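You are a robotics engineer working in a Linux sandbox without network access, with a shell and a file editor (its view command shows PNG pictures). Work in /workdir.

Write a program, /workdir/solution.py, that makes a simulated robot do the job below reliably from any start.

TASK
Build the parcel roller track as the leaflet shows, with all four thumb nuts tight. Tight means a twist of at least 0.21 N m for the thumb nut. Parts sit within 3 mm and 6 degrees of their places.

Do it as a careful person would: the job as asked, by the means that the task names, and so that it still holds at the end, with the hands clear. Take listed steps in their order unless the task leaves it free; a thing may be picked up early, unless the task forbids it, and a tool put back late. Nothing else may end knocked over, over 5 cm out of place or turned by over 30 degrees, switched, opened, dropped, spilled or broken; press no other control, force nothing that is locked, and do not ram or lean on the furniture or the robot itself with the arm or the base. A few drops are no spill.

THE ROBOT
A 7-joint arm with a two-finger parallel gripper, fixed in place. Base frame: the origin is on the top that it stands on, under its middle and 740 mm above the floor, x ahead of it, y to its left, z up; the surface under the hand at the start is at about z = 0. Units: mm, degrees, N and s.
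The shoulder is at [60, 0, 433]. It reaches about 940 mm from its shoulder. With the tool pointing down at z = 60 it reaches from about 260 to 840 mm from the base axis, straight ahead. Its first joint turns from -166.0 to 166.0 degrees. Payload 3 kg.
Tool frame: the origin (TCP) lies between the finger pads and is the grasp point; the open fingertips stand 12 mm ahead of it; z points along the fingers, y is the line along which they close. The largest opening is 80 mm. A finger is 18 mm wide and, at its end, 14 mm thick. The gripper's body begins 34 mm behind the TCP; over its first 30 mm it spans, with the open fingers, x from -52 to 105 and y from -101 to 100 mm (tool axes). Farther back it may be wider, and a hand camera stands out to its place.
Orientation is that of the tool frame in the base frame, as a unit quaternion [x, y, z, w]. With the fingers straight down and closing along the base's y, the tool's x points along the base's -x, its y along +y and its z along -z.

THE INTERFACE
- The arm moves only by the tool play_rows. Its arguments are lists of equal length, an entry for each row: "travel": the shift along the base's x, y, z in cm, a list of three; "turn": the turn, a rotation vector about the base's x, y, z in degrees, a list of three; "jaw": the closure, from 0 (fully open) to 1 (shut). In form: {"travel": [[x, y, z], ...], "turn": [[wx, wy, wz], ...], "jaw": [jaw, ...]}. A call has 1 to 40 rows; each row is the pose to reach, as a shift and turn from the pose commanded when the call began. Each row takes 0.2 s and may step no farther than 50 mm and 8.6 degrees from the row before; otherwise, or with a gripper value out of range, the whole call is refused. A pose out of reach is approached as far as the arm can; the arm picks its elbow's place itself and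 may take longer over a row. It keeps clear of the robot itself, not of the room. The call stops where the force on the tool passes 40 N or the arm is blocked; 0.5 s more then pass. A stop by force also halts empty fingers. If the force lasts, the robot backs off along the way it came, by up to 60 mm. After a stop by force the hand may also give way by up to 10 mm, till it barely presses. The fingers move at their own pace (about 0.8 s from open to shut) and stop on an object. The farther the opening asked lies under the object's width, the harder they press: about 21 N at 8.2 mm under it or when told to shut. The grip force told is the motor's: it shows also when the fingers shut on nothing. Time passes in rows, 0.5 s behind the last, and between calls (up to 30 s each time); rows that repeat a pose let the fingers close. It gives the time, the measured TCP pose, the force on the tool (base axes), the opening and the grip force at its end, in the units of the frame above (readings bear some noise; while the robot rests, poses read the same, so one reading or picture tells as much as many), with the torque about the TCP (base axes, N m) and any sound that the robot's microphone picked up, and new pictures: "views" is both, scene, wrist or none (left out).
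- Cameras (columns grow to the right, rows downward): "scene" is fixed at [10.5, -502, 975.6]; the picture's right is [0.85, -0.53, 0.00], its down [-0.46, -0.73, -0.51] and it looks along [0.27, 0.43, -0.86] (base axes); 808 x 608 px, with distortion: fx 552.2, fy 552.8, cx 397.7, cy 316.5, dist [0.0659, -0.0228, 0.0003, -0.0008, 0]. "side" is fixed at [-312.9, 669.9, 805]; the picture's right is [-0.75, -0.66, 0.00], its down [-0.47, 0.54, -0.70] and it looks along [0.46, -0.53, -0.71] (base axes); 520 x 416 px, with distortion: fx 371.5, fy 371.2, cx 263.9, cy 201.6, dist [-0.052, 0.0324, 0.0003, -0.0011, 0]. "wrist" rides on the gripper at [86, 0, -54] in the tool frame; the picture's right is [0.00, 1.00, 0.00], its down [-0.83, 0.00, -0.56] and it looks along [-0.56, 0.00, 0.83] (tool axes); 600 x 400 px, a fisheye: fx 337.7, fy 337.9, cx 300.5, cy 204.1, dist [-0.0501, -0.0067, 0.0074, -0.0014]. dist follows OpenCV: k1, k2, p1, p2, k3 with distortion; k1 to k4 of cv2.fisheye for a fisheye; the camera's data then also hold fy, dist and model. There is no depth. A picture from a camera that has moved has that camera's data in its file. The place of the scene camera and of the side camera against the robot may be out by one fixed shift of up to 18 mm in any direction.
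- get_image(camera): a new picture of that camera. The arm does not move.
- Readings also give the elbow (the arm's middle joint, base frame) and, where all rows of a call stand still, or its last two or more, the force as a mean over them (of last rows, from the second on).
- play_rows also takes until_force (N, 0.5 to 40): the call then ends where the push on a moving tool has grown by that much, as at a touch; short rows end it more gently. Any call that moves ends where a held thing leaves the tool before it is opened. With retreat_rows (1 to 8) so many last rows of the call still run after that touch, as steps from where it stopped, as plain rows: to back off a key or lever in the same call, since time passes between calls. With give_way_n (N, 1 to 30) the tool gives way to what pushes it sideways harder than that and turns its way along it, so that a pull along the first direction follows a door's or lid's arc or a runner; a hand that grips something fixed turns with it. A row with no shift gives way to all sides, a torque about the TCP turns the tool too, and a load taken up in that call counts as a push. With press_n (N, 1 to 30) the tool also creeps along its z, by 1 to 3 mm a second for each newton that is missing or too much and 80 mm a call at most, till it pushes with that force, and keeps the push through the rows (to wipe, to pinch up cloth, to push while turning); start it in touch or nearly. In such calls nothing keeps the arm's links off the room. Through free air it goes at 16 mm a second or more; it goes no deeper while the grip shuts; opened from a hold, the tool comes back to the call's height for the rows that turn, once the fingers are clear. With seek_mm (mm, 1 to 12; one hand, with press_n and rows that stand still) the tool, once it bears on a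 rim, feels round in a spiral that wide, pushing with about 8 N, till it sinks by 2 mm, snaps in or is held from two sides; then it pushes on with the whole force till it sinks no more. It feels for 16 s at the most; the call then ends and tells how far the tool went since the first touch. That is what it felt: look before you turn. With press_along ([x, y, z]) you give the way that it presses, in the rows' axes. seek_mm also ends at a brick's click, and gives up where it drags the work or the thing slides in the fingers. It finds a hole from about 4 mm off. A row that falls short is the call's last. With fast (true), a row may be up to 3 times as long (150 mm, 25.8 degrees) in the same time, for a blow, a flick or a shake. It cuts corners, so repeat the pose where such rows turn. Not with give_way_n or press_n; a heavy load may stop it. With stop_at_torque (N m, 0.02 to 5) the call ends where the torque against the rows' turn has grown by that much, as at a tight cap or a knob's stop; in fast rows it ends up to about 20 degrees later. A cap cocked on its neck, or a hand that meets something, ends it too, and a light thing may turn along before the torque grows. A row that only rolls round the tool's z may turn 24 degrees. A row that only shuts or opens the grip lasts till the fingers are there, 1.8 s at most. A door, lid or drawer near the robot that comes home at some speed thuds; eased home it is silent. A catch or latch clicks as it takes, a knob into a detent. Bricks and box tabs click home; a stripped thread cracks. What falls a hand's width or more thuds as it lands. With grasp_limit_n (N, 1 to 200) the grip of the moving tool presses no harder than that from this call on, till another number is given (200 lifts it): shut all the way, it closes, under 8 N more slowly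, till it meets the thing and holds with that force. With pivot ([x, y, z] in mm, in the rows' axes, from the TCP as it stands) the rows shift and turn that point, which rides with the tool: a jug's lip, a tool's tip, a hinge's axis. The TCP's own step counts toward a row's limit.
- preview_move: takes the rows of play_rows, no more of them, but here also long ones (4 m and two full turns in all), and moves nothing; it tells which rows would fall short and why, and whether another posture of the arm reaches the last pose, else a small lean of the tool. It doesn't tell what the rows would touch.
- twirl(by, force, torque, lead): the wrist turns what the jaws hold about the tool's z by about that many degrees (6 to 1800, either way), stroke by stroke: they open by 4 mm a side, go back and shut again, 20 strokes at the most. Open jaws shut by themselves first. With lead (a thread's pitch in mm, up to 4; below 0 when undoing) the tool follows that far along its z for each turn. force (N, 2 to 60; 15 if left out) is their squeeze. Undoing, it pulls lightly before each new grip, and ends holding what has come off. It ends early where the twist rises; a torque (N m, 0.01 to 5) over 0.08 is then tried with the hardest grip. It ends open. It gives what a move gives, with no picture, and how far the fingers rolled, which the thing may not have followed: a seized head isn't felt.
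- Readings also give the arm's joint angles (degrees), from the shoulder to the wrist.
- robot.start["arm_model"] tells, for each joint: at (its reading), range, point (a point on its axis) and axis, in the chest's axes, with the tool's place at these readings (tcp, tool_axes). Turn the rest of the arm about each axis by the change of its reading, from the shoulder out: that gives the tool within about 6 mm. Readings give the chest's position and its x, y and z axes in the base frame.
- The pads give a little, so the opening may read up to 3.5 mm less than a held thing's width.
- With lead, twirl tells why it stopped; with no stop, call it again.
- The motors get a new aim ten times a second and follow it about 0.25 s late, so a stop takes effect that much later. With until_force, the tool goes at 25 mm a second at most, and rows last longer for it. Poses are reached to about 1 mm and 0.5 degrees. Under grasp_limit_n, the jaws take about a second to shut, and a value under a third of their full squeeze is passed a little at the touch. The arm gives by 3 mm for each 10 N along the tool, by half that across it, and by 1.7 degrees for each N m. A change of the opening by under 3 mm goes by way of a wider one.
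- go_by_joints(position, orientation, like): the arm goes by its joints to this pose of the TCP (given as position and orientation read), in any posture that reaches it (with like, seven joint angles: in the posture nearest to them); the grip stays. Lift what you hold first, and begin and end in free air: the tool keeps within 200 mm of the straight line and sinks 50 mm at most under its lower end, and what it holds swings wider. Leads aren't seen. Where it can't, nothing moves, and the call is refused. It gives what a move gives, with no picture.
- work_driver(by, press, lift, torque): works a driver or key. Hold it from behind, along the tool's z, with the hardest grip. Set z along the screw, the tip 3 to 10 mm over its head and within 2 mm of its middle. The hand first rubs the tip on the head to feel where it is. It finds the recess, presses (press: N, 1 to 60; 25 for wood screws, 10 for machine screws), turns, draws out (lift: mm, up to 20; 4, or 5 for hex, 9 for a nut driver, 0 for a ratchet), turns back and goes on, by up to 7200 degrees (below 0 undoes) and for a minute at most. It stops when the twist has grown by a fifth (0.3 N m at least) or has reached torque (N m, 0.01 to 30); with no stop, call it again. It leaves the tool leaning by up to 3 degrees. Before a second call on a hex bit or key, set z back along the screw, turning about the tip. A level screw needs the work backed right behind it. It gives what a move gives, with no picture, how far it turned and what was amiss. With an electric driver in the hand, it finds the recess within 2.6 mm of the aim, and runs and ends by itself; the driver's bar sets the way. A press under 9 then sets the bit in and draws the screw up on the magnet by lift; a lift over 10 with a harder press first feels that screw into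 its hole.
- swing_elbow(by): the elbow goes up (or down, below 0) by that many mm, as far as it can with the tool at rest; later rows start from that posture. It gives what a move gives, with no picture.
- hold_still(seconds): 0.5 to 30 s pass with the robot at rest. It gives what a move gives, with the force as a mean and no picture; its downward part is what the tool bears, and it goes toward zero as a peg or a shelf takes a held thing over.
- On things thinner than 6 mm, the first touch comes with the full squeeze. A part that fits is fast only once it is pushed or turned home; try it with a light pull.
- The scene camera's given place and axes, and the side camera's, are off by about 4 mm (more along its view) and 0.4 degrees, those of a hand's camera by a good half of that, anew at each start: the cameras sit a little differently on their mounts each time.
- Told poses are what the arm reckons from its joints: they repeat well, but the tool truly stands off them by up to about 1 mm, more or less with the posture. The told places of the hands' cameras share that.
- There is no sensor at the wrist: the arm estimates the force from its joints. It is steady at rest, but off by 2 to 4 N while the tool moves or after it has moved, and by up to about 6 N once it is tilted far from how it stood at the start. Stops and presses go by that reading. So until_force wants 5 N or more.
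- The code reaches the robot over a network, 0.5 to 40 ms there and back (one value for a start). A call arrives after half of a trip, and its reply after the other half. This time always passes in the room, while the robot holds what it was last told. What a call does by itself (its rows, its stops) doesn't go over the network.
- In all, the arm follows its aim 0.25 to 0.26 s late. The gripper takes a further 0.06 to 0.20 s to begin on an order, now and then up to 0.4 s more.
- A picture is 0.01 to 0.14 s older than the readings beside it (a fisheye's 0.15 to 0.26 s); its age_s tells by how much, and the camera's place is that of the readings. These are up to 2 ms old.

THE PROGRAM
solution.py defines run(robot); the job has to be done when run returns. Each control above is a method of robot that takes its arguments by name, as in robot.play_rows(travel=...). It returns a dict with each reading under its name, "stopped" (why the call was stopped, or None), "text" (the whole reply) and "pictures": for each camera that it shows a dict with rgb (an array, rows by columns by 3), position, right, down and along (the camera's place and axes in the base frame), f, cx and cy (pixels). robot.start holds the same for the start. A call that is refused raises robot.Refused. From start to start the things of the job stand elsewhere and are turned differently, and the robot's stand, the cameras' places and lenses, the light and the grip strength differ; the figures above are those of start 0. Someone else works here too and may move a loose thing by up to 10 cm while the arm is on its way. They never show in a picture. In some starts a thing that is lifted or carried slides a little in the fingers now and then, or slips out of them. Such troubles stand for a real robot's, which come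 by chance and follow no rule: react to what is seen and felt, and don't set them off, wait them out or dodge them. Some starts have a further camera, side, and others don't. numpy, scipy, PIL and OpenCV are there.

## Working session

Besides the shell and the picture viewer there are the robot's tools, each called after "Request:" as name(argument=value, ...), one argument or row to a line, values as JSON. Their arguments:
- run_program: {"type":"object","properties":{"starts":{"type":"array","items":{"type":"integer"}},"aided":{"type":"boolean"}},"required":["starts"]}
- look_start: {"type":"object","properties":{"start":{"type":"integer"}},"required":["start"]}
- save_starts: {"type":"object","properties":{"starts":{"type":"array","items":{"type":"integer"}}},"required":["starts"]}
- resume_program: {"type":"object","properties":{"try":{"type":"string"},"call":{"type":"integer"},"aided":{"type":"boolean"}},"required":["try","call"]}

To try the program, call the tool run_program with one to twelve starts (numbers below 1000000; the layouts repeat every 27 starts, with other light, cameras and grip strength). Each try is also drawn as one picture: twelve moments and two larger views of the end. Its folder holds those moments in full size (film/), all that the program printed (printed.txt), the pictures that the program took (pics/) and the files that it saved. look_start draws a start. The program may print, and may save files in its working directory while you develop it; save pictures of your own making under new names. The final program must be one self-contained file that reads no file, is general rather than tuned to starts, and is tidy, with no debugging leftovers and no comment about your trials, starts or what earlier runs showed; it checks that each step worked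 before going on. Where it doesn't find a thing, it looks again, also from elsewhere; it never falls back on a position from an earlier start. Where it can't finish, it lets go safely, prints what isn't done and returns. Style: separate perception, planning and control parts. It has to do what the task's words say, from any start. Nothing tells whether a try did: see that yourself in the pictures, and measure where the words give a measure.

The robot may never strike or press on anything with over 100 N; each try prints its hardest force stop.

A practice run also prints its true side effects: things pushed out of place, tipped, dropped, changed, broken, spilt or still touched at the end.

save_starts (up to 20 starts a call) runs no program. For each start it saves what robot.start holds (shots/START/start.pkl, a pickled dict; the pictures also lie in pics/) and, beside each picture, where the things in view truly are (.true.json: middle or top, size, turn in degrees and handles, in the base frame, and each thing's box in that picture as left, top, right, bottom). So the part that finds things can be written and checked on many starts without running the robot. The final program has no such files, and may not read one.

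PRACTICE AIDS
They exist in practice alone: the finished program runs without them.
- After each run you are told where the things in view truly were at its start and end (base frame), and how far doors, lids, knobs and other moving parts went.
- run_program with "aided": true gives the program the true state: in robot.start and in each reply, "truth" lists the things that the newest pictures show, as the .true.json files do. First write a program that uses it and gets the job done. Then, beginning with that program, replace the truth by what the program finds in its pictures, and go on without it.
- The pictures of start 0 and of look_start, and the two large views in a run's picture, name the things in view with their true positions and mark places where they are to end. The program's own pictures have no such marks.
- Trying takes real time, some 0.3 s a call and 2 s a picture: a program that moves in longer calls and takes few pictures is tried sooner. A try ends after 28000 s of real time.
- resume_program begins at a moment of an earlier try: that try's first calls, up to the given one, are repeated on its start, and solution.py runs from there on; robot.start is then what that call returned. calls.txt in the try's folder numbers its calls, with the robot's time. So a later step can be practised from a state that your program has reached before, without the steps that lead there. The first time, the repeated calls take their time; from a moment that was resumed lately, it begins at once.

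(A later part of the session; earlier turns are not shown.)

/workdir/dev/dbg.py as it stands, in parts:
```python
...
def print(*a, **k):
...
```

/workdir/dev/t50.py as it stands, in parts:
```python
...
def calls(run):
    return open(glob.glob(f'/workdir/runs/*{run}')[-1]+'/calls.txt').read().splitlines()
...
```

View /workdir/v/nuts.png

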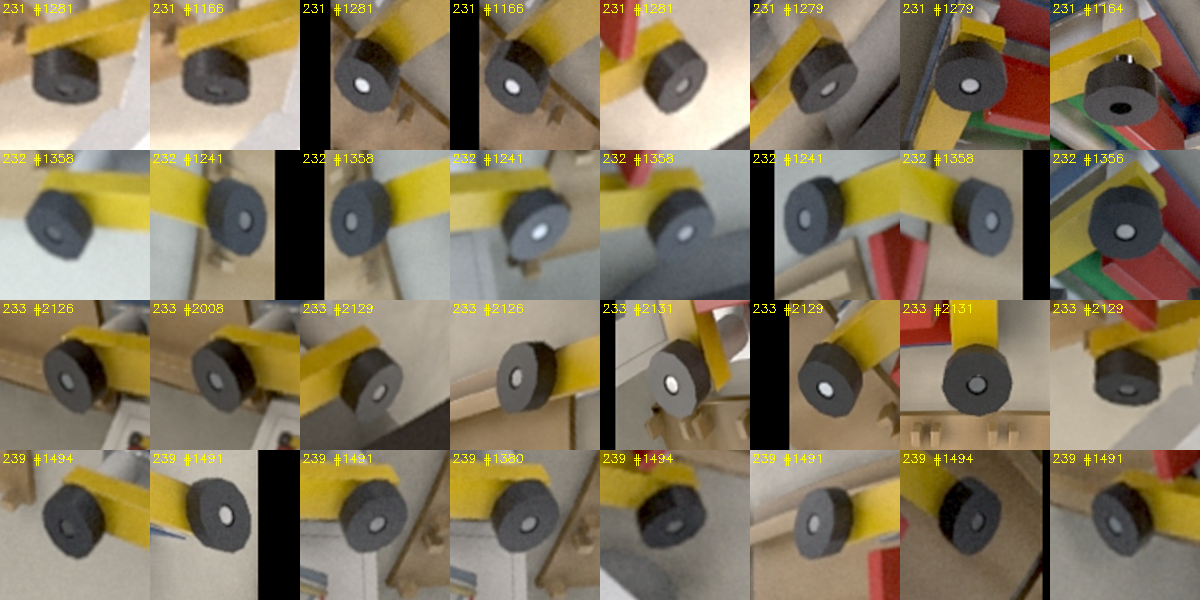

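```bash
cd /workdir; python3 - <<'E'
import numpy as np
L=[l.split() for l in open('runs/054_start233/calls.txt') if l.split() and l.split()[0].isdigit()]
n=np.array([int(l[0]) for l in L]); t=np.array([float(l[1]) for l in L]); k=[l[3] for l in L]
# runs of consecutive play_rows
s=None
for i in range(len(L)+1):
    if i<len(L) and k[i]=='play_rows':
        s=i if s is None else s
    else:
        if s is not None and i-s>60:
            print('calls',n[s],n[i-1],'t',t[s],t[i-1]); print('  ',' '.join(f'{d:.1f}' for d in np.diff(t[s:i]))[-330:])
        s=None
E
python3 - <<'E'
import cv2,numpy as np
ids=[1012,1015,1308,1312,1315,1317,1670,1674,1677,1679,1805,1808]
ims=[]
for i in ids:
    im=cv2.imread(f'/workdir/runs/054_start233/pics/{i}_wrist.png'); im=cv2.resize(im,(450,300)); cv2.putText(im,str(i),(5,20),0,0.7,(0,255,255),2); ims.append(im)
cv2.imwrite('/workdir/v/a.png',np.vstack([np.hstack(ims[i*3:i*3+3]) for i in range(4)]))
E
```

```text
calls 741 877 t 1415.2 1609.8
   .1 2.1 1.3 2.1 0.9 0.9 1.1 2.1 2.0 2.1 0.9 1.1 2.1 2.3 2.1 0.9 2.1 2.2 2.1 0.9 0.9 2.1 1.5 2.1 0.9 0.9 2.1 1.8 2.1 0.9 1.1 2.1 1.3 2.1 0.9 1.3 1.0 1.3 1.1 0.9 1.5 1.1 0.9 0.9 1.1 1.4 1.1 0.9 2.1 0.9 1.7 1.1 2.1 0.9 2.1 0.9 0.9 2.5 0.9 2.1 0.9 1.1 1.0 1.4 1.1 0.9 0.9 1.0 1.3 1.1 0.9 1.1 1.0 1.5 1.1 1.1 1.0 0.9 0.7 1.5 1.3 1.0 0.6
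calls 958 1242 t 1739.8 2033.2
   .0 0.8 1.2 0.9 0.9 0.9 1.1 0.9 0.9 1.1 1.1 0.9 0.9 0.9 0.9 1.1 0.9 0.9 0.9 1.1 0.9 0.9 1.1 1.1 1.1 0.9 1.4 1.1 1.1 0.9 0.9 1.1 0.9 0.9 0.9 1.1 0.9 1.0 1.0 1.2 1.1 0.9 0.9 1.1 1.1 0.9 1.1 1.1 0.9 0.9 1.3 1.1 0.9 0.9 0.9 1.4 1.1 0.9 0.9 1.3 1.1 0.9 0.9 0.9 1.1 1.2 0.8 1.0 0.9 1.3 1.1 0.9 0.9 1.8 1.1 1.1 1.0 1.5 0.7 0.9 1.3 1.7 0.7
calls 1257 1601 t 2057.9 2402.9
   .9 1.9 1.1 1.1 0.9 1.5 1.1 0.9 0.9 2.2 1.1 1.1 0.9 1.3 1.2 0.8 0.9 1.9 1.1 0.9 0.9 1.1 1.1 1.1 0.9 1.5 1.1 1.1 0.9 1.5 1.2 0.9 0.9 1.3 1.1 0.9 0.9 1.5 1.1 1.1 0.9 1.8 1.1 1.2 0.9 0.9 1.1 0.9 0.9 1.3 1.1 0.9 1.0 1.8 1.1 1.1 0.9 1.5 1.1 0.9 1.0 1.3 1.1 0.9 0.9 1.5 1.1 1.1 0.9 1.8 1.1 1.1 0.9 1.4 1.1 1.1 0.9 1.3 0.7 0.9 1.3 1.6 0.7
calls 1616 1734 t 2427.8 2573.4
   .1 1.6 1.4 1.5 0.8 1.2 1.5 0.9 1.5 1.1 1.5 0.9 1.5 1.1 1.5 0.9 1.5 0.9 0.9 1.5 1.5 1.5 1.1 1.5 2.0 1.5 0.9 1.5 1.5 1.5 0.9 1.1 1.5 0.9 0.9 2.1 1.1 1.5 1.5 1.5 1.1 1.5 2.0 1.5 1.1 1.5 1.1 1.5 0.9 1.1 0.9 0.9 1.1 0.9 1.1 1.5 1.8 1.5 0.9 1.1 1.3 0.9 0.9 0.7 0.7 1.1 1.3 0.9 1.3 0.9 1.1 1.0 1.1 1.1 0.9 1.1 1.0 0.9 0.7 0.9 1.3 1.8 0.7
calls 1780 1893 t 2650.7 2812.2
   .1 0.9 2.1 0.9 2.1 0.9 2.1 0.9 2.1 0.9 2.1 0.9 2.1 1.1 2.1 1.4 2.1 0.9 2.1 0.9 2.1 0.9 1.1 2.1 1.1 2.1 1.3 2.1 1.8 2.1 0.9 2.1 1.5 2.1 0.9 1.1 2.3 2.0 2.1 0.9 1.1 2.1 1.5 2.1 0.9 0.9 2.1 1.5 2.1 1.1 2.1 1.8 2.1 0.9 0.9 0.9 1.5 1.4 1.5 0.9 1.3 1.2 0.9 1.1 0.9 0.9 1.2 0.9 1.1 0.9 1.1 1.2 0.9 1.3 0.9 0.9 1.2 1.1 0.7 1.3 1.4 0.9 0.7
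calls 1938 2050 t 2903.6 3062.1
   .1 2.1 0.9 2.1 0.9 2.1 1.1 2.2 0.9 1.1 2.1 0.9 2.1 0.9 2.1 0.9 2.1 1.1 2.1 0.9 2.1 0.9 2.1 1.1 2.1 0.9 0.9 0.9 2.9 1.8 2.1 0.9 2.1 0.9 2.1 0.9 1.1 2.1 1.1 2.1 0.9 1.1 2.1 1.1 2.1 1.1 2.2 1.1 2.1 1.1 2.1 0.9 2.1 0.9 0.9 1.6 0.9 1.5 0.9 1.2 0.9 1.3 0.9 0.9 1.4 0.9 1.2 0.9 1.3 0.9 1.3 0.9 1.7 1.1 1.5 1.1 1.3 0.9 0.7 1.3 1.3 0.9 0.7
```

View /workdir/v/a.png

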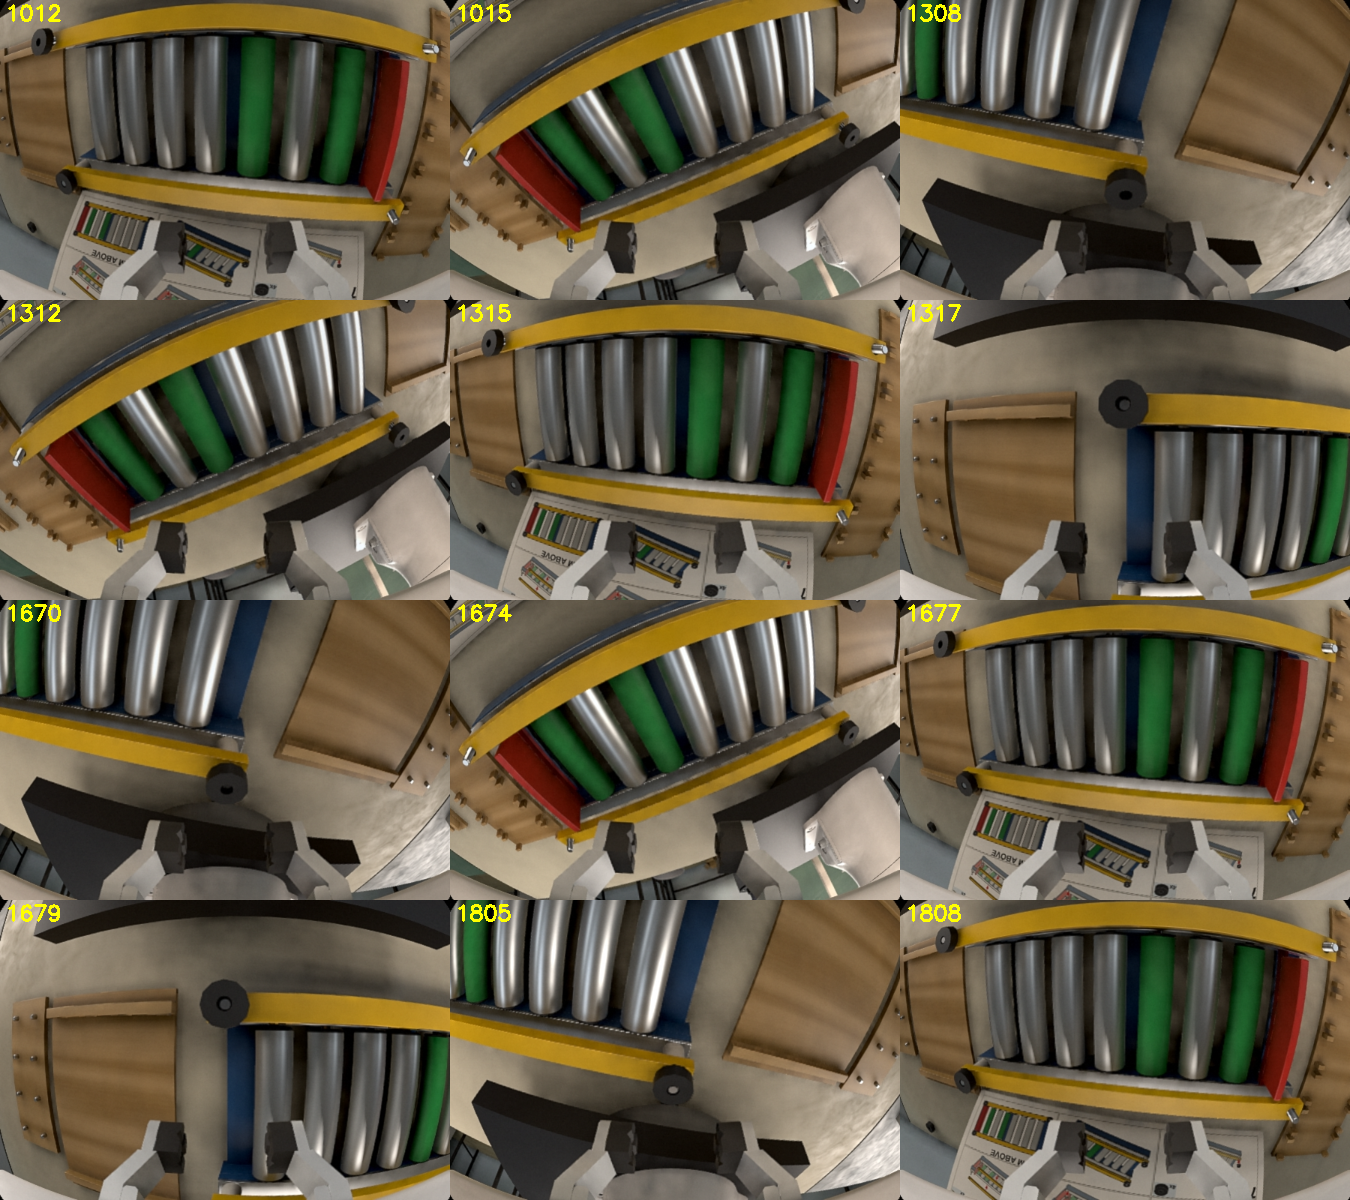

